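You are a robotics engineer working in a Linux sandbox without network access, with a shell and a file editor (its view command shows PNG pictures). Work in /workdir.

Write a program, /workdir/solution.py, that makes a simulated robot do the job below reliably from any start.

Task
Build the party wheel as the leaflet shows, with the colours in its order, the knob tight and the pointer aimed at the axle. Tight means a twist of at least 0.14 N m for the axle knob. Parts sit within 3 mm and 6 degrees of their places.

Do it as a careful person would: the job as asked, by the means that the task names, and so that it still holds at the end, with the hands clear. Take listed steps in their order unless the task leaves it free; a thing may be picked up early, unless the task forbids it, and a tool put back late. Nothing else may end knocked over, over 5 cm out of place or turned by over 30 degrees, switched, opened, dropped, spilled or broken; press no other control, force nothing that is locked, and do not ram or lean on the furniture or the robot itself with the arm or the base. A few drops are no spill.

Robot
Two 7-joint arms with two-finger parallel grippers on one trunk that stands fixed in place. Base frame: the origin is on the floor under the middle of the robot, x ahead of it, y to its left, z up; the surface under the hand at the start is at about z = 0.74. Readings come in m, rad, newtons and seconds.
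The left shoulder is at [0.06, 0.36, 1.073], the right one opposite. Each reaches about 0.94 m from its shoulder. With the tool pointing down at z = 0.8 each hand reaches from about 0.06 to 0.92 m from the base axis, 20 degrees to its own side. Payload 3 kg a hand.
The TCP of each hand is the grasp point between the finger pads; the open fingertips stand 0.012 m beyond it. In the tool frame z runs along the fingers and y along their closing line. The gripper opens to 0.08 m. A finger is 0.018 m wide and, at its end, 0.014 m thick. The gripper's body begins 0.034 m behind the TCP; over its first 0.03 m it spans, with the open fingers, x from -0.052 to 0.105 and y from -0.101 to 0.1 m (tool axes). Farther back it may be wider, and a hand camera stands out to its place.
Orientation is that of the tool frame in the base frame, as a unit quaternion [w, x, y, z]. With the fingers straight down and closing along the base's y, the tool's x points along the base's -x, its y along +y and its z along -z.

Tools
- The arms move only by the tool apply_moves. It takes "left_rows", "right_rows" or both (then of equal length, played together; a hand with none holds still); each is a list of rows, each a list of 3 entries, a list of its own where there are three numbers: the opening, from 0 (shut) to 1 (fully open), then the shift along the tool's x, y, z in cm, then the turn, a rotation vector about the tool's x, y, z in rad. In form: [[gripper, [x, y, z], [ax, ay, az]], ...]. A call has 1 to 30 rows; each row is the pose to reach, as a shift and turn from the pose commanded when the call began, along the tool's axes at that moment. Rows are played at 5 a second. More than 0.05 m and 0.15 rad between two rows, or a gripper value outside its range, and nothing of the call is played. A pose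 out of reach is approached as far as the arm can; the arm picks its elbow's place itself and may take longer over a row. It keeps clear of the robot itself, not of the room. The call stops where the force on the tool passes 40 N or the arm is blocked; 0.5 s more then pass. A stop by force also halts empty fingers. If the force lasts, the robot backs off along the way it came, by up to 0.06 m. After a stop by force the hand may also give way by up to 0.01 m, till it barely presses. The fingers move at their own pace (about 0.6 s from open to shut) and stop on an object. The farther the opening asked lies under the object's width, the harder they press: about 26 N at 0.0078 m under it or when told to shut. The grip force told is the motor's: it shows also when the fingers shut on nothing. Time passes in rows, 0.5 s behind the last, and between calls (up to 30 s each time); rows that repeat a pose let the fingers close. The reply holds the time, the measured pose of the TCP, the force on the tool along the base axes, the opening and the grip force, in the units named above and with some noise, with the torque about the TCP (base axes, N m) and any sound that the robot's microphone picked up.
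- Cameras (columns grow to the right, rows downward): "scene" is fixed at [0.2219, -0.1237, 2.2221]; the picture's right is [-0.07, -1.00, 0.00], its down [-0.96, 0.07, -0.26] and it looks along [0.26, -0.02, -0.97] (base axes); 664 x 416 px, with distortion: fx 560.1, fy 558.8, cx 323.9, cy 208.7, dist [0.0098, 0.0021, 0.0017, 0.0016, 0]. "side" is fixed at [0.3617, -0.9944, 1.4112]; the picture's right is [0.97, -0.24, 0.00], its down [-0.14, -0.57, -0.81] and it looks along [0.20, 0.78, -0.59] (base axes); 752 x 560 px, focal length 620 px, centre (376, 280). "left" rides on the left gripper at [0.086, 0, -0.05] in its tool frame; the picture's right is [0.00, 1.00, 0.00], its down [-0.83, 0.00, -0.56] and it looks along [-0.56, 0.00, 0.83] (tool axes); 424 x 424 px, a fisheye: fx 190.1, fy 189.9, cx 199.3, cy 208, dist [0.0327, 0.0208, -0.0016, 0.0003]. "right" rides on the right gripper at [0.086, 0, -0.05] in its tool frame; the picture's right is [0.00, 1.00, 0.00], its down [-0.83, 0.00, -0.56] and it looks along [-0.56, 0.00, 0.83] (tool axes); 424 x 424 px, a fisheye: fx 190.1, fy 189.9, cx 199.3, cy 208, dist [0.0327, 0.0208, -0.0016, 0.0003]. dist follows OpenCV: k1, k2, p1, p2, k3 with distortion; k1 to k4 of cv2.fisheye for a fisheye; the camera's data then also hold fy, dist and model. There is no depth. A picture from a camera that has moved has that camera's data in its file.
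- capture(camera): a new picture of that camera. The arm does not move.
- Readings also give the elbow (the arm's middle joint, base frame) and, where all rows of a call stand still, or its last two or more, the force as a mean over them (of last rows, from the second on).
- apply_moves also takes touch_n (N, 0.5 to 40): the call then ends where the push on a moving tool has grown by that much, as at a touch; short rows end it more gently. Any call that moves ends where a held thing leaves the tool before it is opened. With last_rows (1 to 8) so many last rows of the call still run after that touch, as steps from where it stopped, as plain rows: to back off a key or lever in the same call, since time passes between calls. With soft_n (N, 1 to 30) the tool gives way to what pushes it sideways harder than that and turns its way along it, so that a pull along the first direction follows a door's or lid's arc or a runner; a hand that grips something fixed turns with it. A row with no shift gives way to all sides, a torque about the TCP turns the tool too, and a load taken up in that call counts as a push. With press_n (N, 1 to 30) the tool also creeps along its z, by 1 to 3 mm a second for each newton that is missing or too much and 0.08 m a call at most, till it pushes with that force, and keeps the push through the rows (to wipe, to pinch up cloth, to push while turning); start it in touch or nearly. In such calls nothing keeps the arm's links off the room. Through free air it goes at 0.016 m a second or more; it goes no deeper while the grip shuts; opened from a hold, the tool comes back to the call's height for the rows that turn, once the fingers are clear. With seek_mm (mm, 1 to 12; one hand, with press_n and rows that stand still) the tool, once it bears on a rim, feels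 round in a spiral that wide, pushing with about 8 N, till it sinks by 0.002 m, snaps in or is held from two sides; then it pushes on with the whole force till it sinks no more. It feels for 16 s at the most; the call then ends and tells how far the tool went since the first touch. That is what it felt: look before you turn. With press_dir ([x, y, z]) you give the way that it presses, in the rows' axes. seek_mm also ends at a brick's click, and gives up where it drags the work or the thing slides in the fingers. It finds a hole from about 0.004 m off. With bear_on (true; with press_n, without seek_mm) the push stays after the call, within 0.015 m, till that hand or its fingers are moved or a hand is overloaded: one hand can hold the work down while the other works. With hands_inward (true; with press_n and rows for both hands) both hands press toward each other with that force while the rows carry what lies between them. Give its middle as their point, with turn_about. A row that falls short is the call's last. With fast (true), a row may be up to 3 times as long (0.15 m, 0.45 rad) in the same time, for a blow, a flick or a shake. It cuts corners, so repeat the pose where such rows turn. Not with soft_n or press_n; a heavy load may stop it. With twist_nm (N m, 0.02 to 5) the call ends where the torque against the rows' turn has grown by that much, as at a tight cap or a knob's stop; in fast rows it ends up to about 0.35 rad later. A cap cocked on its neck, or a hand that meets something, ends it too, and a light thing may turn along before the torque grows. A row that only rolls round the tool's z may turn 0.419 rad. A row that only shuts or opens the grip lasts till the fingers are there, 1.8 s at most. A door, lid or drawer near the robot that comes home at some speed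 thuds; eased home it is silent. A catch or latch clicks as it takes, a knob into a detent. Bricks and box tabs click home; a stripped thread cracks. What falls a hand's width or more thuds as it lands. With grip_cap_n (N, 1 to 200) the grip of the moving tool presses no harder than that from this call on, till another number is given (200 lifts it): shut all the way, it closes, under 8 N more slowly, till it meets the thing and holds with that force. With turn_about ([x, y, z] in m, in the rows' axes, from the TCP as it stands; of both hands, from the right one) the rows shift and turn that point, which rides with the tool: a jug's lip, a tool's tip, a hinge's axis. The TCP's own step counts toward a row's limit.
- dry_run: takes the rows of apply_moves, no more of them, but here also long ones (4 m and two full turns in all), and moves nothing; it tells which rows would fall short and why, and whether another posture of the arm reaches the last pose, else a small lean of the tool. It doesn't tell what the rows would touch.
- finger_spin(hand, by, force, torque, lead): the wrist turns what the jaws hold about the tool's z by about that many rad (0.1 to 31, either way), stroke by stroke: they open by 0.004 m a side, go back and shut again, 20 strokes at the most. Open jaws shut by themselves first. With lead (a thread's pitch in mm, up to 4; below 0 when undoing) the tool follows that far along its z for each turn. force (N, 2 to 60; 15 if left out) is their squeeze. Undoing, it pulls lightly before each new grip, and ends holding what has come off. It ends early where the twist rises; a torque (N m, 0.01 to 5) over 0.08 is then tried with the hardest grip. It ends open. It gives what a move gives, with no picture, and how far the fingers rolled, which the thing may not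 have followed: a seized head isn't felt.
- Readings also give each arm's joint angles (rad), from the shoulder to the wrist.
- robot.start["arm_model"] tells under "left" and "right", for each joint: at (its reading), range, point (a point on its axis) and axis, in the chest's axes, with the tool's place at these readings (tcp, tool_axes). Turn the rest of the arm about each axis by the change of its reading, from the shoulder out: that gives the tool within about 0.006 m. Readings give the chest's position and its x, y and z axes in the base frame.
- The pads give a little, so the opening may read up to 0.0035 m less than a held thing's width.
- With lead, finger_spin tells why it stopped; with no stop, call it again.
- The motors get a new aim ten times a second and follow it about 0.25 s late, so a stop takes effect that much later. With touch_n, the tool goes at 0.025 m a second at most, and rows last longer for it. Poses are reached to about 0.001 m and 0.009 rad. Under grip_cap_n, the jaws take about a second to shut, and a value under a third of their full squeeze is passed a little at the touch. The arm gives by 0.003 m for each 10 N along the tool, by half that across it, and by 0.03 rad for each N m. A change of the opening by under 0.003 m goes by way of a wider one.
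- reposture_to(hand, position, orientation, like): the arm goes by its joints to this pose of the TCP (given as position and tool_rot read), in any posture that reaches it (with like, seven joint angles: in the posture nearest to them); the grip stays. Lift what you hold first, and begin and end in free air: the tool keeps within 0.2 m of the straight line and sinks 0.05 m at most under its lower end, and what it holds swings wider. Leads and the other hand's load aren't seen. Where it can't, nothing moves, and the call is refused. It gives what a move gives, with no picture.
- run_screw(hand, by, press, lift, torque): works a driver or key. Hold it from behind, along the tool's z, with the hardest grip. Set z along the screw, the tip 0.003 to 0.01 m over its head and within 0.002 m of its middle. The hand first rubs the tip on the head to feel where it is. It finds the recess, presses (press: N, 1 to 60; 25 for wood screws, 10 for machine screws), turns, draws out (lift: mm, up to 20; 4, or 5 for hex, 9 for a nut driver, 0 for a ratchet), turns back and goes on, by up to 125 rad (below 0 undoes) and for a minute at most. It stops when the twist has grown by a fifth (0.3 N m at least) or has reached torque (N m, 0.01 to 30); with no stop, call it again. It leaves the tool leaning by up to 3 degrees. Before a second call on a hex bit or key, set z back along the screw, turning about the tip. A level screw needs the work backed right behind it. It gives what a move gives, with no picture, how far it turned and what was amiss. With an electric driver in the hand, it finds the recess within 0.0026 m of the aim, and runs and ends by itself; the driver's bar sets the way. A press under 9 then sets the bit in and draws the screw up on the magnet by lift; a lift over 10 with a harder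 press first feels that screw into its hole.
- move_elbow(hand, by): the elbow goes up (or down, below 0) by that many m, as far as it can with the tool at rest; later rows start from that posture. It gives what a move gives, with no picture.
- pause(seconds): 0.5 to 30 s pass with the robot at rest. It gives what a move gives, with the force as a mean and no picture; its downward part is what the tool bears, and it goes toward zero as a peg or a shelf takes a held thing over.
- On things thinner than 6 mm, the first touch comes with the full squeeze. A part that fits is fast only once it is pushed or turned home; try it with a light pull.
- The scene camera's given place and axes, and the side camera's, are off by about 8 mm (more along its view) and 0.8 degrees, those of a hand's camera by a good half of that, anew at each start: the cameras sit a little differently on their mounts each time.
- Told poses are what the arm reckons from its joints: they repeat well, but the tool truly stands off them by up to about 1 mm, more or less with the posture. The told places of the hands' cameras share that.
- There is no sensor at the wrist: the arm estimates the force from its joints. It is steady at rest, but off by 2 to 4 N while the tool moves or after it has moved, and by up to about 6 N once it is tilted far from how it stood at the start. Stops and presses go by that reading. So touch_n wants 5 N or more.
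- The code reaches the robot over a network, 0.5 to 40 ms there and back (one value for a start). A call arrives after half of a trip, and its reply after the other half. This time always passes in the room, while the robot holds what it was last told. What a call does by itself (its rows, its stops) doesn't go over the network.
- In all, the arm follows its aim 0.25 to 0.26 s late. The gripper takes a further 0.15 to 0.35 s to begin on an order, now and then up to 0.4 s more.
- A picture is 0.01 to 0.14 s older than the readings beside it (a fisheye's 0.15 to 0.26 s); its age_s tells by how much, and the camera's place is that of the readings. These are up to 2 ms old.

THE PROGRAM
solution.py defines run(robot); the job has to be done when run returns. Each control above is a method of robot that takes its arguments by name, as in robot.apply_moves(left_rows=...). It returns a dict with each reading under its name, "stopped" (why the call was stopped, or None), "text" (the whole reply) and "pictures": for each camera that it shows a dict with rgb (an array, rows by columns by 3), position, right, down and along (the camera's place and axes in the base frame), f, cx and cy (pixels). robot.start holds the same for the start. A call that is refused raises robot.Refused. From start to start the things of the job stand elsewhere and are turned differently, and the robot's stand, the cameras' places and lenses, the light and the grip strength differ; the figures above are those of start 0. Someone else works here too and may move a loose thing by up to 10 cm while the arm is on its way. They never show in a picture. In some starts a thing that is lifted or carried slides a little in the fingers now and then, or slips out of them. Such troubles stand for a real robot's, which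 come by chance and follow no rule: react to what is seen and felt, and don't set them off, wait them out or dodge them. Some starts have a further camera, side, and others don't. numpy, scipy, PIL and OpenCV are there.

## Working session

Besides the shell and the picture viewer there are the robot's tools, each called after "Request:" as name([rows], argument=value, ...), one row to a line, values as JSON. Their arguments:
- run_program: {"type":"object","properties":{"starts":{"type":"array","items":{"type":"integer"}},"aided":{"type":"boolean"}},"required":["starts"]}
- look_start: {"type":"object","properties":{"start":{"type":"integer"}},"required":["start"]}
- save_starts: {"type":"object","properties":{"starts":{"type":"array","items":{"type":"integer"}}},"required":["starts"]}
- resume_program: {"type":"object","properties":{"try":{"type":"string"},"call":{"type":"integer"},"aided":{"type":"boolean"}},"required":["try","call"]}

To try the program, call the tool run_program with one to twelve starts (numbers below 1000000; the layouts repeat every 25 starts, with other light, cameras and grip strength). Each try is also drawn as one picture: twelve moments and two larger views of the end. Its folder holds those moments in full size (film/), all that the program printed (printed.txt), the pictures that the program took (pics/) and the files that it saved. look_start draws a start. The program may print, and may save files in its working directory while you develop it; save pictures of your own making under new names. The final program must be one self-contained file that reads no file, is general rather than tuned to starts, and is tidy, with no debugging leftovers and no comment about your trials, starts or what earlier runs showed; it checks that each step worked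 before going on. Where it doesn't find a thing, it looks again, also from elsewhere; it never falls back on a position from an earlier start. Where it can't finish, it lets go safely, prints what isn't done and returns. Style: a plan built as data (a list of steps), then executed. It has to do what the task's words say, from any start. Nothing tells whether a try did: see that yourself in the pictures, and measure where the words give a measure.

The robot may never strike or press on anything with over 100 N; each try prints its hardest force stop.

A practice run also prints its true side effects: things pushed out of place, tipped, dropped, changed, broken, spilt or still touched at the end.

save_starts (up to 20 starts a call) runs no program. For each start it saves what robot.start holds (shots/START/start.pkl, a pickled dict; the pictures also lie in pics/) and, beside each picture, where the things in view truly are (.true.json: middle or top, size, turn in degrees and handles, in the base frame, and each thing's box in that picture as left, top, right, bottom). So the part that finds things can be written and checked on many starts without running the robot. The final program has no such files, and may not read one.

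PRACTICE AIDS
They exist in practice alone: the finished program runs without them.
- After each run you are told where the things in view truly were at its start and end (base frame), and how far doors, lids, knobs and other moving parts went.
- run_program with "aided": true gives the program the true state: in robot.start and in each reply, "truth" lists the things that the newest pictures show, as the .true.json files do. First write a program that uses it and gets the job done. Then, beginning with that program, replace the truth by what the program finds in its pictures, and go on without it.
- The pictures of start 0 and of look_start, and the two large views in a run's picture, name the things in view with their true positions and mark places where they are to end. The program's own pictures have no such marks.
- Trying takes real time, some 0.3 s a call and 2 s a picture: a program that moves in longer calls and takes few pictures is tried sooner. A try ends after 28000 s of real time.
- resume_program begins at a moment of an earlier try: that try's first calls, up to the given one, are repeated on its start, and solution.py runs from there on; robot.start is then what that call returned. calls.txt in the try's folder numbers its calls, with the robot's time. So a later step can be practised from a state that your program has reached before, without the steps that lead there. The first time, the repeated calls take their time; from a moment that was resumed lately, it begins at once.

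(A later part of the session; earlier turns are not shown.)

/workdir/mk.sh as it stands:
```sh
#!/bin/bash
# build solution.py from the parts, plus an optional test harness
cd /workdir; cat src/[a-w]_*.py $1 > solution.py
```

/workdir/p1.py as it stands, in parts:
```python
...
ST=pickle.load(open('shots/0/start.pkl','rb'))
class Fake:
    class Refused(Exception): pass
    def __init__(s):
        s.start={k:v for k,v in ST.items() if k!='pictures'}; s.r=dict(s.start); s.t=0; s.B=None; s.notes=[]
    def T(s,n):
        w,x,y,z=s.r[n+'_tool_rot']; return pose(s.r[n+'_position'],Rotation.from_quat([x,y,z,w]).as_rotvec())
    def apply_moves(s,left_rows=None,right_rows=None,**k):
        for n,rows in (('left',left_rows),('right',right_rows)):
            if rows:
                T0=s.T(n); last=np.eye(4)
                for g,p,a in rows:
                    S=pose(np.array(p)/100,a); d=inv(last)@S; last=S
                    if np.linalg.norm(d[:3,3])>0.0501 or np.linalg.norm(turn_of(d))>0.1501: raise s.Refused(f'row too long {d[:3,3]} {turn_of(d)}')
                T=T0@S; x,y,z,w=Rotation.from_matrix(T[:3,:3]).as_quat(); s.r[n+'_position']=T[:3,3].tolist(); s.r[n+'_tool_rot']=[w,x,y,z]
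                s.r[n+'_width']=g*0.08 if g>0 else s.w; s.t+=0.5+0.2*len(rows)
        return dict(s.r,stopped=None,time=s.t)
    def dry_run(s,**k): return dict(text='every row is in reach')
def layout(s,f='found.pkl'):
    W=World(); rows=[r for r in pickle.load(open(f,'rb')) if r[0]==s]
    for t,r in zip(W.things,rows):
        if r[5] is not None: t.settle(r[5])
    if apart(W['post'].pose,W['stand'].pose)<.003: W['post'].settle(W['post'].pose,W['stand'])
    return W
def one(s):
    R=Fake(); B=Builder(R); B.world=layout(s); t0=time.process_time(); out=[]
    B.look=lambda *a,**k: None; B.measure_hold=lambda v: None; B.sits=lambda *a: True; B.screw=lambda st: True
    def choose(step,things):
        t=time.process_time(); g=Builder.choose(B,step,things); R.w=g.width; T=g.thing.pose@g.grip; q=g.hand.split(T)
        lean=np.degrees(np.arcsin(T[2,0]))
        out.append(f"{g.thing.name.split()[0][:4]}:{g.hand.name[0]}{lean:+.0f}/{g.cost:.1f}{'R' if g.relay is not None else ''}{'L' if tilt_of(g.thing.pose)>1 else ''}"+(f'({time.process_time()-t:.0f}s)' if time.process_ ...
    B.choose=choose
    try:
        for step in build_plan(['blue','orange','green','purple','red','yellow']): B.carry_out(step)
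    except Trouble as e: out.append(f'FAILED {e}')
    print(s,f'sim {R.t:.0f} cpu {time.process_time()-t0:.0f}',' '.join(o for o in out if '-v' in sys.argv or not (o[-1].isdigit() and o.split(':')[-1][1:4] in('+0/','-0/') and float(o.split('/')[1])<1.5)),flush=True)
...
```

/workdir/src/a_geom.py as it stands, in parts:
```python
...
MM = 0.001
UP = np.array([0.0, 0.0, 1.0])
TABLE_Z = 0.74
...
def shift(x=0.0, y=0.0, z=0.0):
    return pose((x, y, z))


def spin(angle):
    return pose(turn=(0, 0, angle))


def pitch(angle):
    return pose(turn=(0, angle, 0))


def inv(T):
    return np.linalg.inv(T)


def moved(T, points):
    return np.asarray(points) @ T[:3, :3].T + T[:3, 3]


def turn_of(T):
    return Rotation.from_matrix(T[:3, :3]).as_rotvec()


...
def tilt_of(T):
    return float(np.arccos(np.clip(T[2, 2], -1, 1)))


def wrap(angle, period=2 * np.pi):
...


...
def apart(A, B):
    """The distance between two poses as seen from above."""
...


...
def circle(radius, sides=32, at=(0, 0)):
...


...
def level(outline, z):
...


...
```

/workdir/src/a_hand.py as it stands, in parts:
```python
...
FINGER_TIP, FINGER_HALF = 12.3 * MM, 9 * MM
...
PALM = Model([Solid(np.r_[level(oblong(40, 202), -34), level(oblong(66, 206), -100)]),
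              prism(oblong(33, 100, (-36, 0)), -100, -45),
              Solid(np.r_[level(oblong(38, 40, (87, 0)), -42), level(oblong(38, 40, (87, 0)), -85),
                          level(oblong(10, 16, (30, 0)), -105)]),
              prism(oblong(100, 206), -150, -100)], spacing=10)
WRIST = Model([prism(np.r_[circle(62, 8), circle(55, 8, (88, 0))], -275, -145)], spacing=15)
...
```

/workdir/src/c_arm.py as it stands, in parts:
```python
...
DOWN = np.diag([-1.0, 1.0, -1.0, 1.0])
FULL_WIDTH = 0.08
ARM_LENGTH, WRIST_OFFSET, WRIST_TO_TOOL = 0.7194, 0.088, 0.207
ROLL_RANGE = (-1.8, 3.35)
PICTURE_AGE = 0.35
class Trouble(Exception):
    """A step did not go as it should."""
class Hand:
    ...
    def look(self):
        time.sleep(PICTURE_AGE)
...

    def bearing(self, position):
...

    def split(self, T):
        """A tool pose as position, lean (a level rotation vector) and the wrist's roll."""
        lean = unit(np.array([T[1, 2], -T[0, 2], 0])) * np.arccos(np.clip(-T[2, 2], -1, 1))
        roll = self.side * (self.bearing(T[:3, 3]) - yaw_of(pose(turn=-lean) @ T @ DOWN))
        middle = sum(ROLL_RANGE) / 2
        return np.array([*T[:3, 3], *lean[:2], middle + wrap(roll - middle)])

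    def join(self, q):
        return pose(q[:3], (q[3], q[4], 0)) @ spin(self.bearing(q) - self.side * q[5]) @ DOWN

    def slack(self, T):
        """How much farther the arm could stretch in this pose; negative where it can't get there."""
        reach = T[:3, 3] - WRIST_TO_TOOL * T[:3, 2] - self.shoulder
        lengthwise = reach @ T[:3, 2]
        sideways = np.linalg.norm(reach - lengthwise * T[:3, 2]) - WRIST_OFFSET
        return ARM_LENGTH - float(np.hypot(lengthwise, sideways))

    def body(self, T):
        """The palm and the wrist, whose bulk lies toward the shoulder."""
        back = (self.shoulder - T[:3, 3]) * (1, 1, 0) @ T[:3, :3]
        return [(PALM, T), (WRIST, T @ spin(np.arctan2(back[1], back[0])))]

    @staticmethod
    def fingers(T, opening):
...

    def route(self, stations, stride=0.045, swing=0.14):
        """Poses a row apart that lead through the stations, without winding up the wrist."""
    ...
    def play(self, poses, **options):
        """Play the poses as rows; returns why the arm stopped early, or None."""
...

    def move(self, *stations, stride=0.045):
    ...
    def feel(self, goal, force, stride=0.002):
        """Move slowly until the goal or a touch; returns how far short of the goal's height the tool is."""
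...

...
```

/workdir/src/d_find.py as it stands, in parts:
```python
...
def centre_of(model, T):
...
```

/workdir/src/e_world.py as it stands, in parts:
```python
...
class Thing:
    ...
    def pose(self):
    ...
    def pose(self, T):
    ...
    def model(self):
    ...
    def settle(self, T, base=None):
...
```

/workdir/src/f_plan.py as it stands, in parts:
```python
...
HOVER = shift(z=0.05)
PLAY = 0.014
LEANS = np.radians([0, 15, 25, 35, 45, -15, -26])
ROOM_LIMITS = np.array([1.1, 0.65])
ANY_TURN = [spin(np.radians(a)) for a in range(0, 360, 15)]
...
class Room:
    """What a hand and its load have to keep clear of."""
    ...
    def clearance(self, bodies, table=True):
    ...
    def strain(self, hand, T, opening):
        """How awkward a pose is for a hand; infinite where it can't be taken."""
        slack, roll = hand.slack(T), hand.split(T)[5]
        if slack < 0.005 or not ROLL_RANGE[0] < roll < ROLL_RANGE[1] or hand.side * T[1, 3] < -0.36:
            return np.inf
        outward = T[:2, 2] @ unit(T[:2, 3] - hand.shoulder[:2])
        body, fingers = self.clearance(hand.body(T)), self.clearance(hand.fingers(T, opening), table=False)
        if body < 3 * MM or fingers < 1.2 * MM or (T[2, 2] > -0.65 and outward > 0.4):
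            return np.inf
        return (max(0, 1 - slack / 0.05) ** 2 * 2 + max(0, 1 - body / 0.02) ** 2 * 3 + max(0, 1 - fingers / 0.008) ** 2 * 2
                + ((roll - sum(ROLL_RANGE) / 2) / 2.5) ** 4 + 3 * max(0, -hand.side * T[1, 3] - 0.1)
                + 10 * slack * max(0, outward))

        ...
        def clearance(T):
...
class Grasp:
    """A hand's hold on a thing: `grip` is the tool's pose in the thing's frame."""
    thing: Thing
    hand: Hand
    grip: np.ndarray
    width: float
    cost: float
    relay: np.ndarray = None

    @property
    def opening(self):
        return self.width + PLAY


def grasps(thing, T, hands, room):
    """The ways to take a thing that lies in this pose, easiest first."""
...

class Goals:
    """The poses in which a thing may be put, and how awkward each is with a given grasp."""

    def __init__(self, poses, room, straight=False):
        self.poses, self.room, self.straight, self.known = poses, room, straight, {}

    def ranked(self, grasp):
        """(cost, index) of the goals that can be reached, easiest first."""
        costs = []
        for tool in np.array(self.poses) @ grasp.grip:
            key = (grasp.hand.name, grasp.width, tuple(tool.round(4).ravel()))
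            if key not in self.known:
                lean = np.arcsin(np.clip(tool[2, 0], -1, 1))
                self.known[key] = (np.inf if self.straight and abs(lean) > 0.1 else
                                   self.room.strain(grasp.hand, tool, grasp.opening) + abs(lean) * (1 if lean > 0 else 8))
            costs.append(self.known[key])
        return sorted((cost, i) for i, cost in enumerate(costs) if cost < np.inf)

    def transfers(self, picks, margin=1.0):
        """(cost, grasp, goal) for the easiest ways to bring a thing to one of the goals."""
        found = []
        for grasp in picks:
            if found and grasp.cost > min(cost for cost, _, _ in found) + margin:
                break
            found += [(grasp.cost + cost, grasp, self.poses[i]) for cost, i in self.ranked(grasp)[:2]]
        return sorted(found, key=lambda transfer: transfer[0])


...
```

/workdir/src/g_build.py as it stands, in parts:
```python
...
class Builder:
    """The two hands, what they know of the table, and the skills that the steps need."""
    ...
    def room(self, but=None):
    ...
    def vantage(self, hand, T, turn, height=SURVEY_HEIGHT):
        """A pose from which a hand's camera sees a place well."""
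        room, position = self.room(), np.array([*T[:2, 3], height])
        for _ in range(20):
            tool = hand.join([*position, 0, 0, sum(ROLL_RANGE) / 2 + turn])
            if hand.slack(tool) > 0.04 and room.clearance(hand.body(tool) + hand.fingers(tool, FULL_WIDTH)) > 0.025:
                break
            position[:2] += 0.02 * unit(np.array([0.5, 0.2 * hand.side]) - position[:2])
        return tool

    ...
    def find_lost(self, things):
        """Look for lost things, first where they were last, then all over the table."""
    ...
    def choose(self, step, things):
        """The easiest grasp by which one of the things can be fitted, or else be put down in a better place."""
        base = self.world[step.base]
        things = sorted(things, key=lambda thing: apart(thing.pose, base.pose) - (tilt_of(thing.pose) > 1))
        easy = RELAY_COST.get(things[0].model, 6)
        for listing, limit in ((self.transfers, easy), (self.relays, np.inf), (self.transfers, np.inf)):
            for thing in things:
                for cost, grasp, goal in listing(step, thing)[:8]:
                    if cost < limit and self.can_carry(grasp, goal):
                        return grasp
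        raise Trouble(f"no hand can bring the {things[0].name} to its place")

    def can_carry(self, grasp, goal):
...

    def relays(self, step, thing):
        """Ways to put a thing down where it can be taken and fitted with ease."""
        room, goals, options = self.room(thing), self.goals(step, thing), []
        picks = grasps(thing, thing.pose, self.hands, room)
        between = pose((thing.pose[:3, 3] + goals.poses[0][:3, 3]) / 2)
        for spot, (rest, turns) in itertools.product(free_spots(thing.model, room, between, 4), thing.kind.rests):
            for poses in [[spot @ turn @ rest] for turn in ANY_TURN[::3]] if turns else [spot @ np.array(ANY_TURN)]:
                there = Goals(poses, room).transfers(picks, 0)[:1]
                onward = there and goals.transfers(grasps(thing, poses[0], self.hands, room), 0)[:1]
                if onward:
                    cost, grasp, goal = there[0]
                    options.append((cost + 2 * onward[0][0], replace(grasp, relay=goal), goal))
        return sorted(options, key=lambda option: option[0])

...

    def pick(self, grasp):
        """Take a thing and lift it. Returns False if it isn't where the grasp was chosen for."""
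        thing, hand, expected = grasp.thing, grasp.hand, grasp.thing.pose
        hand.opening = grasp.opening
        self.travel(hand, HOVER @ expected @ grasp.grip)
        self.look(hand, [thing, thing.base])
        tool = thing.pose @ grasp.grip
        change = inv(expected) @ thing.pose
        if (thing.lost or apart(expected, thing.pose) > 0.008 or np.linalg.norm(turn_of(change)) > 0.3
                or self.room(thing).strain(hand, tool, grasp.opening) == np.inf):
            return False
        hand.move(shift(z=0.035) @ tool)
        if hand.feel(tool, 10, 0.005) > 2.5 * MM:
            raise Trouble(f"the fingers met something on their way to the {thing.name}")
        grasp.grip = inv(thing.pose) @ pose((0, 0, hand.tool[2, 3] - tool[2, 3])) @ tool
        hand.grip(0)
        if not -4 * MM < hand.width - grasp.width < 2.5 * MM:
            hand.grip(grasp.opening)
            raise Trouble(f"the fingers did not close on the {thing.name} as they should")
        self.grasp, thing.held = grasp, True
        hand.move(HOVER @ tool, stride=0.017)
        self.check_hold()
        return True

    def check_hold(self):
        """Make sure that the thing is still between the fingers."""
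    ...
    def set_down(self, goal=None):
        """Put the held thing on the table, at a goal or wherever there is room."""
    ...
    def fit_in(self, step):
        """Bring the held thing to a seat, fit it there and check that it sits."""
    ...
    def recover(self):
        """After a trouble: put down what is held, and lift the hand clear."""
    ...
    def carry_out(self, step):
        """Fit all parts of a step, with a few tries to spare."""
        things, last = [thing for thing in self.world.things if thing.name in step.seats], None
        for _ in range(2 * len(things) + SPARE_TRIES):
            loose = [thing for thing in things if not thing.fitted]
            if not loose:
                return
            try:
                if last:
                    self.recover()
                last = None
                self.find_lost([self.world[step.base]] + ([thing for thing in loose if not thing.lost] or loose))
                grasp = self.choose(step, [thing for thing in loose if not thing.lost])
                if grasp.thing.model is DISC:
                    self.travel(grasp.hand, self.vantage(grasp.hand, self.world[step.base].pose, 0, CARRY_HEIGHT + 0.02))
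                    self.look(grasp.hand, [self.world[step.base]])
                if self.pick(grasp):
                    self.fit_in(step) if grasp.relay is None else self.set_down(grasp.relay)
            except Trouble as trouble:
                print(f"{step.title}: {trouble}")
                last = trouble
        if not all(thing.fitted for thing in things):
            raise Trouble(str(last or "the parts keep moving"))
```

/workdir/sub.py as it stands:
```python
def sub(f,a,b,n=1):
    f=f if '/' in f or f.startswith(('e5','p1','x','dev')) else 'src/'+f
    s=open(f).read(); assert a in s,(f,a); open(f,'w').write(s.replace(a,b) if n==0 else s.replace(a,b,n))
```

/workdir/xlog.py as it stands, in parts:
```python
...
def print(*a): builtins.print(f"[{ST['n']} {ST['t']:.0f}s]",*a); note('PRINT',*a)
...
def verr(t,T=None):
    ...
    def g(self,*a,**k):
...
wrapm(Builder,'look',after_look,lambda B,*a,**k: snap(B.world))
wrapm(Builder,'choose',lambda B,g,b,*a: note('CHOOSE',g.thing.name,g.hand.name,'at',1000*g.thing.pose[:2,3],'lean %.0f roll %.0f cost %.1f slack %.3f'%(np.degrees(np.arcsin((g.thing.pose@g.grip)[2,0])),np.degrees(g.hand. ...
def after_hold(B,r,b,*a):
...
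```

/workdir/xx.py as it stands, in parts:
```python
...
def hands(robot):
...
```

```bash
cd /workdir && export OMP_NUM_THREADS=1; cat > p6.py <<'EOF'
from p1 import *
def q7(h,T):
    back=(h.shoulder-(T[:3,3]-WRIST_TO_TOOL*T[:3,2]))@T[:3,:3]
    return np.radians(45)+wrap(-h.side*np.arctan2(back[1],back[0])-np.radians(45))
def body(h,T):
    back=(h.shoulder-(T[:3,3]-WRIST_TO_TOOL*T[:3,2]))@T[:3,:3]
    return [(PALM,T),(WRIST,T@spin(np.arctan2(back[1],back[0])))]
def one(a):
    s,name=a
    R=Fake(); B=Builder(R); W=B.world=layout(s)
    c=[t for t in W.things if t.name==name]; t=max(c,key=lambda t:t.pose[0,3]); T=t.pose; room=B.room(t)
    h=B.hands[int(T[1,3]<0)]; out=[]
    C=t.model.solids[0].corners; top=C[C[:,2]>C[:,2].max()-1e-4]; mid=top.mean(0)
    if len(top)>12: top=top[np.argsort(np.arctan2(*(top-mid)[:,:2].T))][::len(top)//8]
    pts=moved(T,np.r_[[mid],mid+0.62*(top-mid)])
    for yaw,lean,(side,op,f) in itertools.product(range(0,360,15),(-26,-15,0,15,25,35,45,55),[(0,.08,0),(0,.08,1),(0,0,0),(-18,0,2),(18,0,2),(-15,.08,2),(15,.08,2),(-35,.08,2),(35,.08,2)]):
        O=spin(np.radians(yaw))@DOWN@pose(turn=(np.radians(side),0,0))@pitch(np.radians(lean))
        P=[moved(F,m.corners) for m,F in h.fingers(O,op)]; P=np.concatenate(P) if f==2 or op==0 else P[f]
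        tip=P[P[:,2]<P[:,2].min()+1e-4].mean(0)
        for k,p in enumerate(pts):
            tool=pose(p-tip)@O; sl=h.slack(tool); r=q7(h,tool)
            if sl<0.005 or not -105<np.degrees(r)<195: continue
            b=min(room.clearance(body(h,tool)),room.clearance(h.fingers(tool,op),False))
            if b>3*MM: out.append(((abs(side),op),k,side,lean,round(np.degrees(r)),round(np.degrees(h.split(tool)[5])),round(sl*1e3),round(b*1e3)))
    txt=f'{s} {name} {len(out)}\n'
    for sd in sorted({x[0] for x in out}):
        o=[x for x in out if x[0]==sd]
        txt+=f'   side,open {sd}: n {len(o)} roomiest {max(o,key=lambda x:min(x[6],x[7]))[1:]}\n'
    print(txt,end='',flush=True)
from multiprocessing import Pool
print('pt side lean q7 roll slack body')
Pool(2).map(one,[(105,'pointer'),(108,'green wedge'),(111,'pointer'),(112,'peg'),(118,'pointer'),(123,'pointer'),(124,'ring'),(124,'red wedge')],1)
EOF
time python p6.py
```

```text
pt side lean q7 roll slack body
105 pointer 341
   side,open (0, 0): n 15 roomiest (5, 0, -26, 21, 15, 32, 16)
   side,open (0, 0.08): n 125 roomiest (5, 0, 35, 186, 184, 48, 30)
   side,open (15, 0.08): n 72 roomiest (5, -15, -26, 52, 39, 23, 23)
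   side,open (18, 0): n 59 roomiest (5, 18, -15, 84, 78, 16, 17)
   side,open (35, 0.08): n 70 roomiest (5, 35, 0, 91, 90, 21, 21)
108 green wedge 567
   side,open (0, 0): n 27 roomiest (11, 0, -26, 49, 39, 18, 13)
   side,open (0, 0.08): n 209 roomiest (2, 0, 35, 154, 164, 39, 29)
   side,open (15, 0.08): n 140 roomiest (1, -15, 35, 151, 169, 39, 26)
   side,open (18, 0): n 64 roomiest (11, 18, -15, 57, 56, 19, 14)
   side,open (35, 0.08): n 127 roomiest (11, 35, -15, 53, 60, 25, 14)
111 pointer 269
   side,open (0, 0): n 21 roomiest (1, 0, 45, -103, -128, 23, 17)
   side,open (0, 0.08): n 88 roomiest (0, 0, 35, -97, -114, 23, 20)
   side,open (15, 0.08): n 44 roomiest (2, -15, -26, 45, 31, 29, 21)
   side,open (18, 0): n 53 roomiest (2, 18, -15, 75, 70, 18, 15)
   side,open (35, 0.08): n 63 roomiest (2, 35, -15, 98, 87, 21, 14)
112 peg 153
   side,open (0, 0): n 9 roomiest (0, 0, 55, -105, 220, 13, 13)
   side,open (0, 0.08): n 90 roomiest (0, 0, 45, 176, 178, 26, 17)
   side,open (15, 0.08): n 27 roomiest (0, 15, 35, 193, 198, 9, 9)
   side,open (35, 0.08): n 27 roomiest (0, 35, 55, -78, -119, 10, 11)
118 pointer 2611
   side,open (0, 0): n 286 roomiest (5, 0, -15, 54, 49, 31, 30)
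   side,open (0, 0.08): n 459 roomiest (4, 0, 0, 45, 45, 47, 30)
   side,open (15, 0.08): n 658 roomiest (0, -15, -15, 5, -4, 49, 30)
   side,open (18, 0): n 555 roomiest (4, 18, 0, 25, 33, 36, 27)
   side,open (35, 0.08): n 653 roomiest (0, 35, 0, 4, 20, 24, 21)
123 pointer 1895
   side,open (0, 0): n 177 roomiest (1, 0, 25, 135, 144, 36, 30)
   side,open (0, 0.08): n 394 roomiest (1, 0, 15, 109, 116, 42, 30)
   side,open (15, 0.08): n 355 roomiest (1, -15, 25, 123, 135, 31, 30)
   side,open (18, 0): n 463 roomiest (1, 18, 0, 65, 69, 24, 26)
   side,open (35, 0.08): n 506 roomiest (1, 35, 0, 41, 56, 29, 21)
124 red wedge 5
   side,open (0, 0.08): n 4 roomiest (10, 0, 45, 187, 183, 16, 10)
   side,open (18, 0): n 1 roomiest (10, -18, 45, -100, -127, 7, 4)
124 ring 34
   side,open (0, 0): n 1 roomiest (3, 0, 55, -97, -132, 6, 7)
   side,open (0, 0.08): n 24 roomiest (4, 0, 45, 195, 187, 20, 12)
   side,open (15, 0.08): n 5 roomiest (5, 15, 45, 184, 193, 17, 8)
   side,open (35, 0.08): n 4 roomiest (3, 35, 45, -86, -115, 9, 4)
real	0m24.774s
user	0m35.879s
sys	0m0.392s
```

```bash
cd /workdir && export OMP_NUM_THREADS=1; python - <<'EOF'
from sub import sub
sub('c_arm.py',"ROLL_RANGE = (-1.8, 3.35)","ROLL_MIDDLE, ROLL_REACH = 0.785, 2.65")
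sub('c_arm.py','''        middle = sum(ROLL_RANGE) / 2
        return np.array([*T[:3, 3], *lean[:2], middle + wrap(roll - middle)])
''','''        return np.array([*T[:3, 3], *lean[:2], wrap(roll - ROLL_MIDDLE)])
''')
sub('c_arm.py',"spin(self.bearing(q) - self.side * q[5]) @ DOWN","spin(self.bearing(q) - self.side * (q[5] + ROLL_MIDDLE)) @ DOWN")
sub('c_arm.py','''    def slack(self, T):
        """How much farther the arm could stretch in this pose; negative where it can't get there."""
        reach = T[:3, 3] - WRIST_TO_TOOL * T[:3, 2] - self.shoulder
        lengthwise = reach @ T[:3, 2]
        sideways = np.linalg.norm(reach - lengthwise * T[:3, 2]) - WRIST_OFFSET
        return ARM_LENGTH - float(np.hypot(lengthwise, sideways))

    def body(self, T):
        """The palm and the wrist, whose bulk lies toward the shoulder."""
        back = (self.shoulder - T[:3, 3]) * (1, 1, 0) @ T[:3, :3]
        return [(PALM, T), (WRIST, T @ spin(np.arctan2(back[1], back[0])))]
''','''    def to_shoulder(self, T):
        """The way from the wrist to the shoulder, in the tool's axes."""
        return (self.shoulder - T[:3, 3]) @ T[:3, :3] + WRIST_TO_TOOL * UP

    def slack(self, T):
        """How much farther the arm could stretch in this pose; negative where it can't get there."""
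        x, y, z = self.to_shoulder(T)
        return ARM_LENGTH - float(np.hypot(z, np.hypot(x, y) - WRIST_OFFSET))

    def wind(self, T):
        """About how far the last joint is from the middle of its range in this pose."""
        x, y, _ = self.to_shoulder(T)
        return abs(wrap(self.side * np.arctan2(y, x) + ROLL_MIDDLE))

    def body(self, T):
        """The palm and the wrist, whose bulk lies toward the shoulder."""
        x, y, _ = self.to_shoulder(T)
        return [(PALM, T), (WRIST, T @ spin(np.arctan2(y, x)))]
''')
sub('f_plan.py',"slack, roll = hand.slack(T), hand.split(T)[5]","slack, wind = hand.slack(T), hand.wind(T)")
sub('f_plan.py',"not ROLL_RANGE[0] < roll < ROLL_RANGE[1]","wind > ROLL_REACH")
sub('f_plan.py',"((roll - sum(ROLL_RANGE) / 2) / 2.5) ** 4","(wind / 2.5) ** 4")
sub('g_build.py',"sum(ROLL_RANGE) / 2 + turn","turn")
sub('f_plan.py','''    relay: np.ndarray = None

    @property
    def opening(self):
        return self.width + PLAY
''','''    relay: np.ndarray = None
    towing: bool = False

    @property
    def opening(self):
        return min(FULL_WIDTH, self.width + PLAY)
''')
sub('f_plan.py','''class Goals:''','''def touches(thing, hands, room):
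    """The ways to set one fingertip of the open hand on top of a thing, easiest first."""
    corners = moved(thing.pose, thing.model.solids[0].corners)
    top = corners[corners[:, 2] > corners[:, 2].max() - 0.1 * MM]
    outermost = np.unique((top[:, :2] @ circle(1, 8).T).argmax(0))
    spots = top.mean(0) + 0.62 * np.r_[np.zeros((1, 3)), top[outermost] - top.mean(0)]
    own, found = Room([(thing.model, thing.pose)]), []
    for spot, turn, lean, side, hand in itertools.product(spots, ANY_TURN, LEANS, (1, -1), hands):
        tip = shift(-FINGER_HALF * np.sign(lean), side * (FULL_WIDTH / 2 + 7 * MM), FINGER_TIP)
        tool = pose(spot) @ turn @ DOWN @ pitch(lean) @ inv(tip)
        cost = room.strain(hand, tool, FULL_WIDTH) + abs(lean) + 20 * np.linalg.norm(spot - spots[0])
        if cost < np.inf and own.clearance(hand.fingers(shift(z=2 * MM) @ tool, FULL_WIDTH)) > 0:
            found.append(Grasp(thing, hand, inv(thing.pose) @ tool, FULL_WIDTH, cost, towing=True))
    return sorted(found, key=lambda grasp: grasp.cost)


def tows(thing, hands, room):
    """(cost, grasp, goal) for drawing a thing over the table to a place where it can be taken."""
    T, ends, found = thing.pose, [], []
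    wanted = min(5 * MM, room.clearance([(thing.model, T)], table=False) - 0.5 * MM)
    for way in level(circle(0.01, 16), 0):
        path = list(itertools.takewhile(lambda S: room.clearance([(thing.model, S)], table=False) > wanted,
                                        (pose(k * way) @ T for k in range(1, 10))))
        if len(path) > 2 and apart(path[-1], pose(WORK_MIDDLE)) < apart(T, pose(WORK_MIDDLE)) + 0.04:
            picks = grasps(thing, path[-1], hands, room)
            ends.append((picks[0].cost if picks else 9 + 20 * apart(path[-1], pose(WORK_MIDDLE)), path))
    for grasp in touches(thing, hands, room)[:12]:
        for cost, path in sorted(ends, key=lambda end: end[0]):
            if all(room.strain(grasp.hand, S @ grasp.grip, FULL_WIDTH) < grasp.cost + 2 for S in path):
                found.append((grasp.cost + cost, replace(grasp, relay=path[-1]), path[-1]))
                break
    return sorted(found, key=lambda tow: tow[0])


class Goals:''')
sub('f_plan.py',"ROOM_LIMITS = ","WORK_MIDDLE = np.array([0.55, 0.0, TABLE_Z])\nROOM_LIMITS = ")
sub('g_build.py',"((self.transfers, easy), (self.relays, np.inf), (self.transfers, np.inf))","((self.transfers, easy), (self.relays, np.inf), (self.transfers, np.inf), (self.tows, np.inf))")
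sub('g_build.py','''    def relays(self''','''    def tows(self, _, thing):
        return tows(thing, self.hands, self.room(thing))

    def relays(self''')
sub('g_build.py','''    def pick(self, grasp):
        """Take a thing and lift it. Returns False if it isn't where the grasp was chosen for."""
''','''    def approach(self, grasp):
        """Bring a hand over a thing and look. Returns False if it isn't where the grasp was chosen for."""
''')
sub('g_build.py','''        tool = thing.pose @ grasp.grip
        change = inv(expected) @ thing.pose
        if (thing.lost or apart(expected, thing.pose) > 0.008 or np.linalg.norm(turn_of(change)) > 0.3
                or self.room(thing).strain(hand, tool, grasp.opening) == np.inf):
            return False
        hand.move(shift(z=0.035) @ tool)
''','''        return (not thing.lost and apart(expected, thing.pose) < 0.008
                and np.linalg.norm(turn_of(inv(expected) @ thing.pose)) < 0.3
                and self.room(thing).strain(hand, thing.pose @ grasp.grip, grasp.opening) < np.inf)

    def tow(self, grasp):
        """Draw a thing over the table with a fingertip."""
        thing, hand, tool = grasp.thing, grasp.hand, grasp.thing.pose @ grasp.grip
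        hand.move(shift(z=0.008) @ tool, stride=0.02)
        if hand.feel(shift(z=-3 * MM) @ tool, 6) > 8 * MM:
            raise Trouble(f"the finger met something on its way to the {thing.name}")
        hand.play(hand.route([pose((grasp.relay - thing.pose)[:3, 3]) @ hand.tool], 0.005),
                  press_n=8, press_dir=(-hand.tool[2, :3]).tolist())
        thing.settle(hand.tool @ inv(grasp.grip))
        thing.lost = True
        hand.move(HOVER @ hand.tool, stride=0.017)

    def pick(self, grasp):
        """Take a thing and lift it."""
        thing, hand, tool = grasp.thing, grasp.hand, grasp.thing.pose @ grasp.grip
        hand.move(shift(z=0.035) @ tool)
''')
sub('g_build.py','''        self.check_hold()
        return True
''','''        self.check_hold()
''')
sub('g_build.py','''                if self.pick(grasp):
                    self.fit_in(step) if grasp.relay is None else self.set_down(grasp.relay)
''','''                if not self.approach(grasp):
                    continue
                if grasp.towing:
                    self.tow(grasp)
                    continue
                self.pick(grasp)
                self.fit_in(step) if grasp.relay is None else self.set_down(grasp.relay)
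''')
sub('p1.py',"B.screw=lambda st: True","B.screw=lambda st: True\n    def fl(T):\n        for t in B.world.things: t.lost=False\n    B.find_lost=fl")
sub('p1.py',"{'R' if g.relay is not None else ''}","{'T' if g.towing else 'R' if g.relay is not None else ''}")
sub('p1.py',"class Fake:","import builtins\ndef print(*a,**k):\n    builtins.print(*a,**k)\nimport dev; dev.SEEN=set()\ndef once(x):\n    if x not in dev.SEEN: dev.SEEN.add(x); builtins.print('   !',x)\ndev.print=once\nclass Fake:")
sub('xlog.py',"'RELAY' if","'TOW' if g.towing else 'RELAY' if")
sub('xlog.py',"np.degrees(g.hand.split(g.thing.pose@g.grip)[5])","np.degrees(ROLL_MIDDLE+g.hand.split(g.thing.pose@g.grip)[5])")
EOF
timeout 560 python p1.py
```

```text
101 sim 370 cpu 16 peg:r+25/1.4 peg:l+15/1.5 poin:r-26/3.8R
100 sim 384 cpu 24 peg:l+15/1.6 peg:l-0/0.3RL peg:r-15/1.0L wash:r+15/1.0 post:r+15/1.1 poin:r+15/1.6
102 sim 334 cpu 15 peg:l+15/1.4 peg:l+15/1.1 poin:r+15/1.2
103 sim 364 cpu 20 ring:l+45/3.7 gree:r+25/1.5R peg:l+15/0.6 poin:r+35/2.6
104 sim 349 cpu 20 peg:l+15/0.9 peg:l+15/0.9 peg:l+25/1.8
105 sim 356 cpu 16 ring:l+35/2.5 yell:r+0/1.5 peg:l+15/1.3 wash:l+15/1.7 poin:r-15/1.2T
106 sim 348 cpu 20 peg:l+25/2.0
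107 sim 373 cpu 19 peg:r+15/1.3 peg:l+15/1.0
108 sim 399 cpu 21 ring:r+15/0.9 gree:r+45/5.2R peg:l+0/0.6(4s) peg:r+15/1.0 peg:l+35/2.7
109 sim 379 cpu 19 gree:r+15/2.1 red:r-15/1.5R peg:l+25/2.1 peg:l+35/1.9 peg:l+25/1.8 wash:r+15/1.0 post:r+15/1.0
110 sim 353 cpu 17 purp:r+15/1.0 peg:r+15/0.9 peg:l+35/2.9
111 sim 370 cpu 17 red:r+15/1.6R peg:l+15/1.1 poin:r-26/1.0T
112 sim 350 cpu 16 peg:l+25/2.1 peg:l-26/2.2T poin:r-15/2.0
113 sim 354 cpu 16 peg:l-15/0.9L peg:r+25/1.6
115 sim 349 cpu 12 ring:l+35/3.5 peg:l+25/1.3 knob:r+0/2.2 post:r+15/2.0
114 sim 348 cpu 14 ring:l+25/1.8 yell:r+15/2.1 gree:r+25/1.0 peg:l+15/0.9 knob:l+0/1.7
117 sim 369 cpu 11 ring:r+25/1.4 peg:l+15/1.1 peg:l+25/1.5 peg:r+35/3.3 wash:r+25/2.4
116 sim 348 cpu 13 peg:r+25/1.6 peg:l+35/2.0 peg:l+15/1.8
119 sim 360 cpu 13 blue:r+0/1.6 peg:r+15/1.2 poin:r-15/1.2
118 sim 400 cpu 18 ring:l+25/2.8 blue:r+25/1.0 purp:r+15/2.4 peg:r-15/2.0L(4s) peg:r+15/1.1 peg:l+25/1.5 peg:l+15/0.7 peg:l+15/0.7 poin:r+0/0.0T
120 sim 353 cpu 10 peg:l+25/1.4 peg:l+15/1.1 poin:r+0/1.6
121 sim 400 cpu 15 ring:l+35/4.1 blue:r+0/1.5 peg:l+15/0.8 peg:l+35/3.5 knob:r+15/1.8R post:r-26/2.3R
122 sim 366 cpu 18 ring:r+25/3.0 peg:l+25/2.2 poin:r-26/3.2R
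123 sim 363 cpu 14 peg:r+15/1.0 peg:r+25/2.1 peg:l+15/1.0 peg:l+25/2.0 wash:r+15/0.9 poin:r-15/0.5T
   ! wedges into the disc: no hand can bring the red wedge to its place
124 sim 175 cpu 20 ring:l+35/3.2T ring:l+15/1.2 gree:r+25/2.1R FAILED no hand can bring the red wedge to its place
```

```bash
cd /workdir && export OMP_NUM_THREADS=1; cat > p7.py <<'EOF'
from p1 import *
R=Fake(); B=Builder(R); W=B.world=layout(124); t=W['red wedge']; room=B.room(t); h=B.hands[1]
print(len(touches(t,B.hands,room)))
C=moved(t.pose,t.model.solids[0].corners); top=C[C[:,2]>C[:,2].max()-1e-4]; print(top.mean(0),t.pose[:3,3])
own=Room([(t.model,t.pose)]); out=[]
for f in (.62,.75):
 for spot in top.mean(0)+f*(top-top.mean(0)):
  for turn,lean,side in itertools.product(np.radians(np.arange(0,360,5)),np.radians([-30,-26,35,45,55]),(1,-1)):
    tip = shift(-FINGER_HALF * np.sign(lean), side * (FULL_WIDTH / 2 + 7 * MM), FINGER_TIP)
    tool = pose(spot) @ spin(turn) @ DOWN @ pitch(lean) @ inv(tip)
    if h.slack(tool)>.005 and h.wind(tool)<2.8:
        b=room.clearance(h.body(tool))
        if b>.003: out.append((f,*((spot-t.pose[:3,3])[:2]*1e3),np.degrees(turn),np.degrees(lean),side,h.slack(tool)*1e3,h.wind(tool),b*1e3,tool[2,2],room.clearance(h.fingers(tool,.08),False)*1e3,own.clearance(h.fingers(shift(z=.002)@tool,.08))*1e3,room.strain(h,tool,.08)))
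print(np.array(sorted(out,key=lambda o:-min(o[6],o[8])))[:25].round(2))
EOF
python p7.py
```

```text
0
[ 0.942 -0.335  0.747] [ 0.941 -0.351  0.74 ]
[[  0.75  -7.04 -18.26 175.    35.    -1.    11.98   2.32  13.24  -0.82  11.96  -0.18   2.31]
 [  0.62  -5.63 -12.3  180.    45.    -1.    16.13   2.48   9.82  -0.71  17.09  -6.24   2.78]
 [  0.75   4.48 -19.05 175.    45.    -1.    10.1    2.31   9.51  -0.71  17.29  -0.57   2.9 ]
 [  0.62  -5.63 -12.3  175.    35.    -1.    10.96   2.31   9.08  -0.82  15.56  -6.25   2.9 ]
 [  0.62   3.9  -12.96 175.    45.    -1.    11.     2.29   8.46  -0.71  16.5   -6.28   3.  ]
 [  0.62  -5.63 -12.3  175.    45.    -1.    20.04   2.29   8.32  -0.71  13.52  -6.21   2.59]
 [  0.75  -7.04 -18.26 175.    45.    -1.    21.04   2.31   8.13  -0.71  11.07  -0.14   2.6 ]
 [  0.75  -7.04 -18.26 180.    35.    -1.     7.92   2.46  16.26  -0.82  18.8   -0.78   2.5 ]
 [  0.75  -7.04 -18.26 170.    35.    -1.    15.57   2.18   7.89  -0.82   8.81  -0.11   2.71]
 [  0.75  -7.04 -18.26 185.    45.    -1.    13.01   2.68   7.82  -0.71  22.93  -1.18    inf]
 [  0.75  -7.04 -18.26 180.    45.    -1.    17.12   2.5    7.58  -0.71  16.09  -0.71   3.14]
 [  0.62  -5.63 -12.3  185.    45.    -1.    12.04   2.67   7.45  -0.71  24.29  -6.29    inf]
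 [  0.75  -7.04 -18.26 170.    45.    -1.    24.77   2.11   7.29  -0.71   7.6   -0.07   2.41]
 [  0.62   3.9  -12.96 180.    45.    -1.     7.09   2.48  11.06  -0.71  23.83  -6.2    3.09]
 [  0.62  -5.63 -12.3  180.    35.    -1.     6.94   2.45  12.62  -0.82  19.96  -6.28   2.85]
 [  0.75   4.48 -19.05 180.    45.    -1.     6.17   2.5    6.94  -0.71  24.24  -0.13   3.85]
 [  0.75  -7.04 -18.26 350.   -30.     1.     7.72   0.95   5.53  -0.87   9.04  -0.13   3.06]
 [  0.75   4.48 -19.05 170.    45.    -1.    13.84   2.12   5.2   -0.71  12.53  -1.26   3.3 ]
 [  0.62 -21.57  20.72 210.    55.    -1.     9.08   2.73   4.23  -0.57  21.04   1.49    inf]
 [  0.62   3.9  -12.96 240.    55.     1.     6.7    2.35   4.23  -0.57  16.69  -6.      inf]
 [  0.75 -19.57  24.22 210.    55.    -1.     7.35   2.74   4.23  -0.57  18.18   2.28    inf]
 [  0.75 -26.33  21.69 210.    55.    -1.    13.65   2.73   4.23  -0.57  21.09   2.11    inf]
 [  0.75 -26.33  21.69 215.    55.    -1.     6.76   2.65   4.23  -0.57  20.55   1.85    inf]
 [  0.75   4.48 -19.05 240.    55.     1.     5.37   2.34   4.23  -0.57  18.74  -2.23    inf]]
```

```bash
cd /workdir && export OMP_NUM_THREADS=1; python - <<'EOF'
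from sub import sub
sub('f_plan.py','''    corners = moved(thing.pose, thing.model.solids[0].corners)
    top = corners[corners[:, 2] > corners[:, 2].max() - 0.1 * MM]
    outermost = np.unique((top[:, :2] @ circle(1, 8).T).argmax(0))
    spots = top.mean(0) + 0.62 * np.r_[np.zeros((1, 3)), top[outermost] - top.mean(0)]
''','''    corners = moved(thing.pose, thing.model.solids[0].corners)
    top = corners[corners[:, 2] > corners[:, 2].max() - 0.1 * MM]
    middle = np.r_[centre_of(thing.model, thing.pose)[:2], top[0, 2]]
    spots = [middle, *(middle + 0.75 * (top[np.unique((top[:, :2] @ circle(1, 8).T).argmax(0))] - middle))]
''')
sub('f_plan.py',"np.linalg.norm(spot - spots[0])","np.linalg.norm(spot - middle)")
sub('f_plan.py',"own.clearance(hand.fingers(shift(z=2 * MM) @ tool, FULL_WIDTH)) > 0:","own.clearance(hand.fingers(tool, FULL_WIDTH), table=False) > -1.5 * MM:")
EOF
timeout 560 python p1.py 124 112 105 111; cat > xtow.py <<'EOF'
_bp=build_plan
def build_plan(order):
    P=_bp(order); return P
_co=Builder.carry_out
def carry_out(self,step):
    things=[t for t in self.world.things if t.name in step.seats and t.pose[0,3]>0.84]
    for t in things:
        if grasps(t,t.pose,self.hands,self.room(t)): continue
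        try:
            for cost,g,goal in self.tows(step,t)[:8]:
                if self.can_carry(g,goal):
                    T=t.pose@g.grip
                    print('TOW',t.name,'cost %.1f lean %.0f slack %.3f wind %.2f'%(cost,np.degrees(np.arcsin(T[2,0])),g.hand.slack(T),g.hand.wind(T)),1000*t.pose[:2,3],'to',1000*goal[:2,3])
                    if self.approach(g):
                        self.tow(g); self.find_lost([t]); print('   now',1000*t.pose[:3,3],np.degrees(tilt_of(t.pose)),verr(t))
                    else: print('no approach')
                    break
        except Trouble as e: print('trouble',e); self.recover()
Builder.carry_out=carry_out
EOF
cat xlog.py xtow.py > xtmp.py; ./mk.sh xtmp.py
```

```text
112 sim 350 cpu 22 peg:l+25/2.1 peg:l-26/2.2T poin:r-15/2.0
124 sim 398 cpu 27 ring:l+35/2.9T ring:l+15/1.2 gree:r+25/2.1R red:r+35/3.6T red:r+15/1.9R wash:r+15/0.8
105 sim 356 cpu 15 ring:l+35/2.5 yell:r+0/1.5 peg:l+15/1.3 wash:l+15/1.7 poin:r-15/1.1T
111 sim 370 cpu 20 red:r+15/1.6R peg:l+15/1.1 poin:r-26/1.0T
```

Request:
run_program(starts=[124,112,111,105], aided=true)

```text
start 124: the program ran to its end; ended at 118 s after 45 calls; force stops 0; side effects: none; picture: runs/018_start124/film.png
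truly, at the start (base frame, m): wheel plinth middle [0.465, -0.097, 0.78], turned 102.0 degrees; bearing ring middle [0.922, 0.181, 0.745], turned 126.0 degrees; wheel disc middle [0.548, 0.176, 0.758], turned -176.0 degrees; red wedge middle [0.942, -0.352, 0.751], turned 176.0 degrees; wheel peg middle [0.625, 0.413, 0.756], turned -16.0 degrees; yellow wedge middle [0.643, -0.065, 0.751], turned -100.0 degrees; wheel peg middle [0.674, 0.336, 0.756], turned 176.0 degrees; blue wedge middle [0.675, -0.349, 0.751], turned -67.0 degrees; wheel peg middle [0.711, -0.119, 0.756], turned -120.0 degrees; orange wedge middle [0.568, -0.409, 0.751], turned -104.0 degrees; wheel peg middle [0.743, -0.094, 0.756], turned -20.0 degrees; green wedge middle [0.883, -0.494, 0.751], turned -53.0 degrees; wheel peg middle [0.744, 0.042, 0.756], turned -63.0 degrees; purple wedge middle [0.59, -0.658, 0.751], turned 101.0 degrees; wheel peg middle [0.684, -0.168, 0.756], turned -109.0 degrees; hub washer middle [0.607, -0.182, 0.744], turned 15.0 degrees
truly, at the end (base frame, m): wheel plinth middle [0.465, -0.097, 0.78], turned 102.0 degrees; bearing ring middle [0.839, 0.214, 0.745], turned 127.0 degrees; wheel disc middle [0.548, 0.176, 0.758], turned -176.0 degrees; red wedge middle [0.91, -0.429, 0.751], turned 173.0 degrees; wheel peg middle [0.625, 0.413, 0.756], turned -16.0 degrees; yellow wedge middle [0.643, -0.065, 0.751], turned -100.0 degrees; wheel peg middle [0.674, 0.336, 0.756], turned 176.0 degrees; blue wedge middle [0.675, -0.349, 0.751], turned -67.0 degrees; wheel peg middle [0.711, -0.119, 0.756], turned -120.0 degrees; orange wedge middle [0.568, -0.409, 0.751], turned -104.0 degrees; wheel peg middle [0.743, -0.094, 0.756], turned -20.0 degrees;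 green wedge middle [0.883, -0.494, 0.751], turned -53.0 degrees; wheel peg middle [0.744, 0.042, 0.756], turned -63.0 degrees; purple wedge middle [0.59, -0.658, 0.751], turned 101.0 degrees; wheel peg middle [0.684, -0.168, 0.756], turned -109.0 degrees; hub washer middle [0.607, -0.182, 0.744], turned 15.0 degrees
[23 62s] TOW ring cost 4.0 lean 35 slack 0.014 wind 2.14 [921.3 180. ] to [838.2 214.5]
[32 84s]    now [838.5 212.2 740. ] 0.0 err[-0.5 -1.8  0. ] tilt 0
[33 90s] TOW red wedge cost 6.6 lean 35 slack 0.010 wind 2.47 [ 938.5 -353.3] to [ 904.  -436.4]
[42 113s]    now [ 908.  -428.5  740. ] 0.0 err[-2.   0.5 -0.1] tilt 0
[42 113s] The party wheel is built.
[43 118s] cpu 43

start 112: the program ran to its end; ended at 98 s after 36 calls; force stops 0; side effects: none; picture: runs/018_start112/film.png
truly, at the start (base frame, m): wheel plinth middle [0.553, -0.06, 0.78], turned -89.0 degrees; bearing ring middle [0.72, 0.084, 0.745], turned -104.0 degrees; wheel disc middle [0.583, 0.269, 0.758], turned 86.0 degrees; red wedge middle [0.673, -0.247, 0.751], turned 5.0 degrees; wheel peg middle [0.935, 0.28, 0.756], turned 17.0 degrees; yellow wedge middle [0.438, -0.319, 0.751], turned -59.0 degrees; wheel peg middle [0.598, 0.104, 0.756], turned 14.0 degrees; blue wedge middle [0.607, -0.4, 0.751], turned 1.0 degrees; wheel peg middle [0.681, 0.138, 0.756], turned 176.0 degrees; orange wedge middle [0.516, -0.506, 0.751], turned 91.0 degrees; wheel peg middle [0.75, 0.005, 0.756], turned 179.0 degrees; green wedge middle [0.778, -0.558, 0.751], turned -101.0 degrees; wheel peg middle [0.836, 0.274, 0.756], turned -20.0 degrees; purple wedge middle [0.614, -0.549, 0.751], turned -170.0 degrees; wheel peg middle [0.903, 0.389, 0.756], turned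 -117.0 degrees; hub washer middle [0.413, -0.113, 0.744], turned 51.0 degrees
truly, at the end (base frame, m): wheel plinth middle [0.553, -0.06, 0.78], turned -89.0 degrees; bearing ring middle [0.72, 0.084, 0.745], turned -104.0 degrees; wheel disc middle [0.583, 0.269, 0.758], turned 86.0 degrees; red wedge middle [0.673, -0.247, 0.751], turned 5.0 degrees; wheel peg middle [0.929, 0.312, 0.746], turned -111.0 degrees; yellow wedge middle [0.438, -0.319, 0.751], turned -59.0 degrees; wheel peg middle [0.598, 0.104, 0.756], turned 14.0 degrees; blue wedge middle [0.607, -0.4, 0.751], turned 1.0 degrees; wheel peg middle [0.681, 0.138, 0.756], turned 176.0 degrees; orange wedge middle [0.516, -0.506, 0.751], turned 91.0 degrees; wheel peg middle [0.75, 0.005, 0.756], turned 179.0 degrees; green wedge middle [0.778, -0.558, 0.751], turned -101.0 degrees; wheel peg middle [0.836, 0.274, 0.756], turned -20.0 degrees; purple wedge middle [0.614, -0.549, 0.751], turned -170.0 degrees; wheel peg middle [0.875, 0.378, 0.746], turned 84.0 degrees; hub washer middle [0.413, -0.113, 0.744], turned 51.0 degrees
[23 62s] TOW peg cost 3.3 lean 45 slack 0.025 wind 2.28 [935.4 279.5] to [852.3 314. ]
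[34 91s]    now [942.8 306.2 745.8] 90.0 err[-1.1  0.8 -0.2] tilt 90
[34 91s] The party wheel is built.
[35 98s] cpu 42

start 111: the program ran to its end; ended at 80 s after 32 calls; force stops 0; side effects: none; picture: runs/018_start111/film.png
truly, at the start (base frame, m): wheel plinth middle [0.597, -0.014, 0.78], turned -92.0 degrees; bearing ring middle [0.468, 0.053, 0.745], turned 101.0 degrees; wheel disc middle [0.473, 0.305, 0.758], turned -170.0 degrees; red wedge middle [0.866, -0.368, 0.751], turned -4.0 degrees; wheel peg middle [0.858, 0.356, 0.756], turned 169.0 degrees; yellow wedge middle [0.605, -0.294, 0.751], turned 80.0 degrees; wheel peg middle [0.736, 0.143, 0.756], turned 154.0 degrees; blue wedge middle [0.453, -0.483, 0.751], turned 114.0 degrees; wheel peg middle [0.745, 0.049, 0.756], turned 105.0 degrees; orange wedge middle [0.483, -0.316, 0.751], turned -109.0 degrees; wheel peg middle [0.59, 0.13, 0.756], turned 155.0 degrees; green wedge middle [0.74, -0.487, 0.751], turned 158.0 degrees; wheel peg middle [0.736, 0.018, 0.756], turned 47.0 degrees; purple wedge middle [0.572, -0.465, 0.751], turned -114.0 degrees; wheel peg middle [0.712, 0.315, 0.756], turned -166.0 degrees; hub washer middle [0.672, 0.189, 0.744], turned -111.0 degrees
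truly, at the end (base frame, m): wheel plinth middle [0.597, -0.014, 0.78], turned -92.0 degrees; bearing ring middle [0.468, 0.053, 0.745], turned 101.0 degrees; wheel disc middle [0.473, 0.305, 0.758], turned -170.0 degrees; red wedge middle [0.866, -0.368, 0.751], turned -4.0 degrees; wheel peg middle [0.858, 0.356, 0.756], turned 169.0 degrees; yellow wedge middle [0.605, -0.294, 0.751], turned 80.0 degrees; wheel peg middle [0.736, 0.143, 0.756], turned 154.0 degrees; blue wedge middle [0.453, -0.483, 0.751], turned 114.0 degrees; wheel peg middle [0.745, 0.049, 0.756], turned 105.0 degrees; orange wedge middle [0.483, -0.316, 0.751], turned -109.0 degrees; wheel peg middle [0.59, 0.13, 0.756], turned 155.0 degrees; green wedge middle [0.74, -0.487, 0.751], turned 158.0 degrees; wheel peg middle [0.736, 0.018, 0.756], turned 47.0 degrees; purple wedge middle [0.572, -0.465, 0.751], turned -114.0 degrees; wheel peg middle [0.712, 0.315, 0.756], turned -166.0 degrees; hub washer middle [0.672, 0.189, 0.744], turned -111.0 degrees
[22 29s] TOW pointer cost 1.6 lean -26 slack 0.028 wind 0.30 [ 899.9 -248.8] to [ 809.9 -248.8]
[30 75s]    now [ 813.2 -249.5  740. ] 0.0 
[30 75s] The party wheel is built.
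[31 80s] cpu 39

start 105: the program ran to its end; ended at 86 s after 32 calls; force stops 0; side effects: none; picture: runs/018_start105/film.png
truly, at the start (base frame, m): wheel plinth middle [0.617, -0.06, 0.78], turned -1.0 degrees; bearing ring middle [0.901, 0.224, 0.745], turned 8.0 degrees; wheel disc middle [0.516, 0.305, 0.758], turned 48.0 degrees; red wedge middle [0.673, -0.26, 0.751], turned -97.0 degrees; wheel peg middle [0.768, 0.066, 0.756], turned 12.0 degrees; yellow wedge middle [0.781, -0.305, 0.751], turned 83.0 degrees; wheel peg middle [0.734, 0.048, 0.756], turned 58.0 degrees; blue wedge middle [0.68, -0.363, 0.751], turned -146.0 degrees; wheel peg middle [0.639, 0.121, 0.756], turned -43.0 degrees; orange wedge middle [0.716, -0.528, 0.751], turned 126.0 degrees; wheel peg middle [0.869, 0.345, 0.756], turned -106.0 degrees; green wedge middle [0.448, -0.403, 0.751], turned -82.0 degrees; wheel peg middle [0.702, 0.215, 0.756], turned 175.0 degrees; purple wedge middle [0.452, -0.26, 0.751], turned -28.0 degrees; wheel peg middle [0.73, 0.447, 0.756], turned 158.0 degrees; hub washer middle [0.796, 0.006, 0.744], turned 147.0 degrees
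truly, at the end (base frame, m): wheel plinth middle [0.617, -0.06, 0.78], turned -1.0 degrees; bearing ring middle [0.901, 0.224, 0.745], turned 8.0 degrees; wheel disc middle [0.516, 0.305, 0.758], turned 48.0 degrees; red wedge middle [0.673, -0.26, 0.751], turned -97.0 degrees; wheel peg middle [0.768, 0.066, 0.756], turned 12.0 degrees; yellow wedge middle [0.781, -0.305, 0.751], turned 83.0 degrees; wheel peg middle [0.734, 0.048, 0.756], turned 58.0 degrees; blue wedge middle [0.68, -0.363, 0.751], turned -146.0 degrees; wheel peg middle [0.639, 0.121, 0.756], turned -43.0 degrees; orange wedge middle [0.716, -0.528, 0.751], turned 126.0 degrees; wheel peg middle [0.869, 0.345, 0.756], turned -106.0 degrees; green wedge middle [0.448, -0.403, 0.751], turned -82.0 degrees; wheel peg middle [0.702, 0.215, 0.756], turned 175.0 degrees; purple wedge middle [0.452, -0.26, 0.751], turned -28.0 degrees; wheel peg middle [0.73, 0.447, 0.756], turned 158.0 degrees; hub washer middle [0.796, 0.006, 0.744], turned 147.0 degrees
[22 32s] TOW pointer cost 1.9 lean 15 slack 0.033 wind 1.53 [ 923.3 -359.3] to [ 833.3 -359.3]
[30 81s]    now [ 835.9 -359.5  740. ] 1.7075472925031877e-06 
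[30 81s] The party wheel is built.
[31 86s] cpu 38
```

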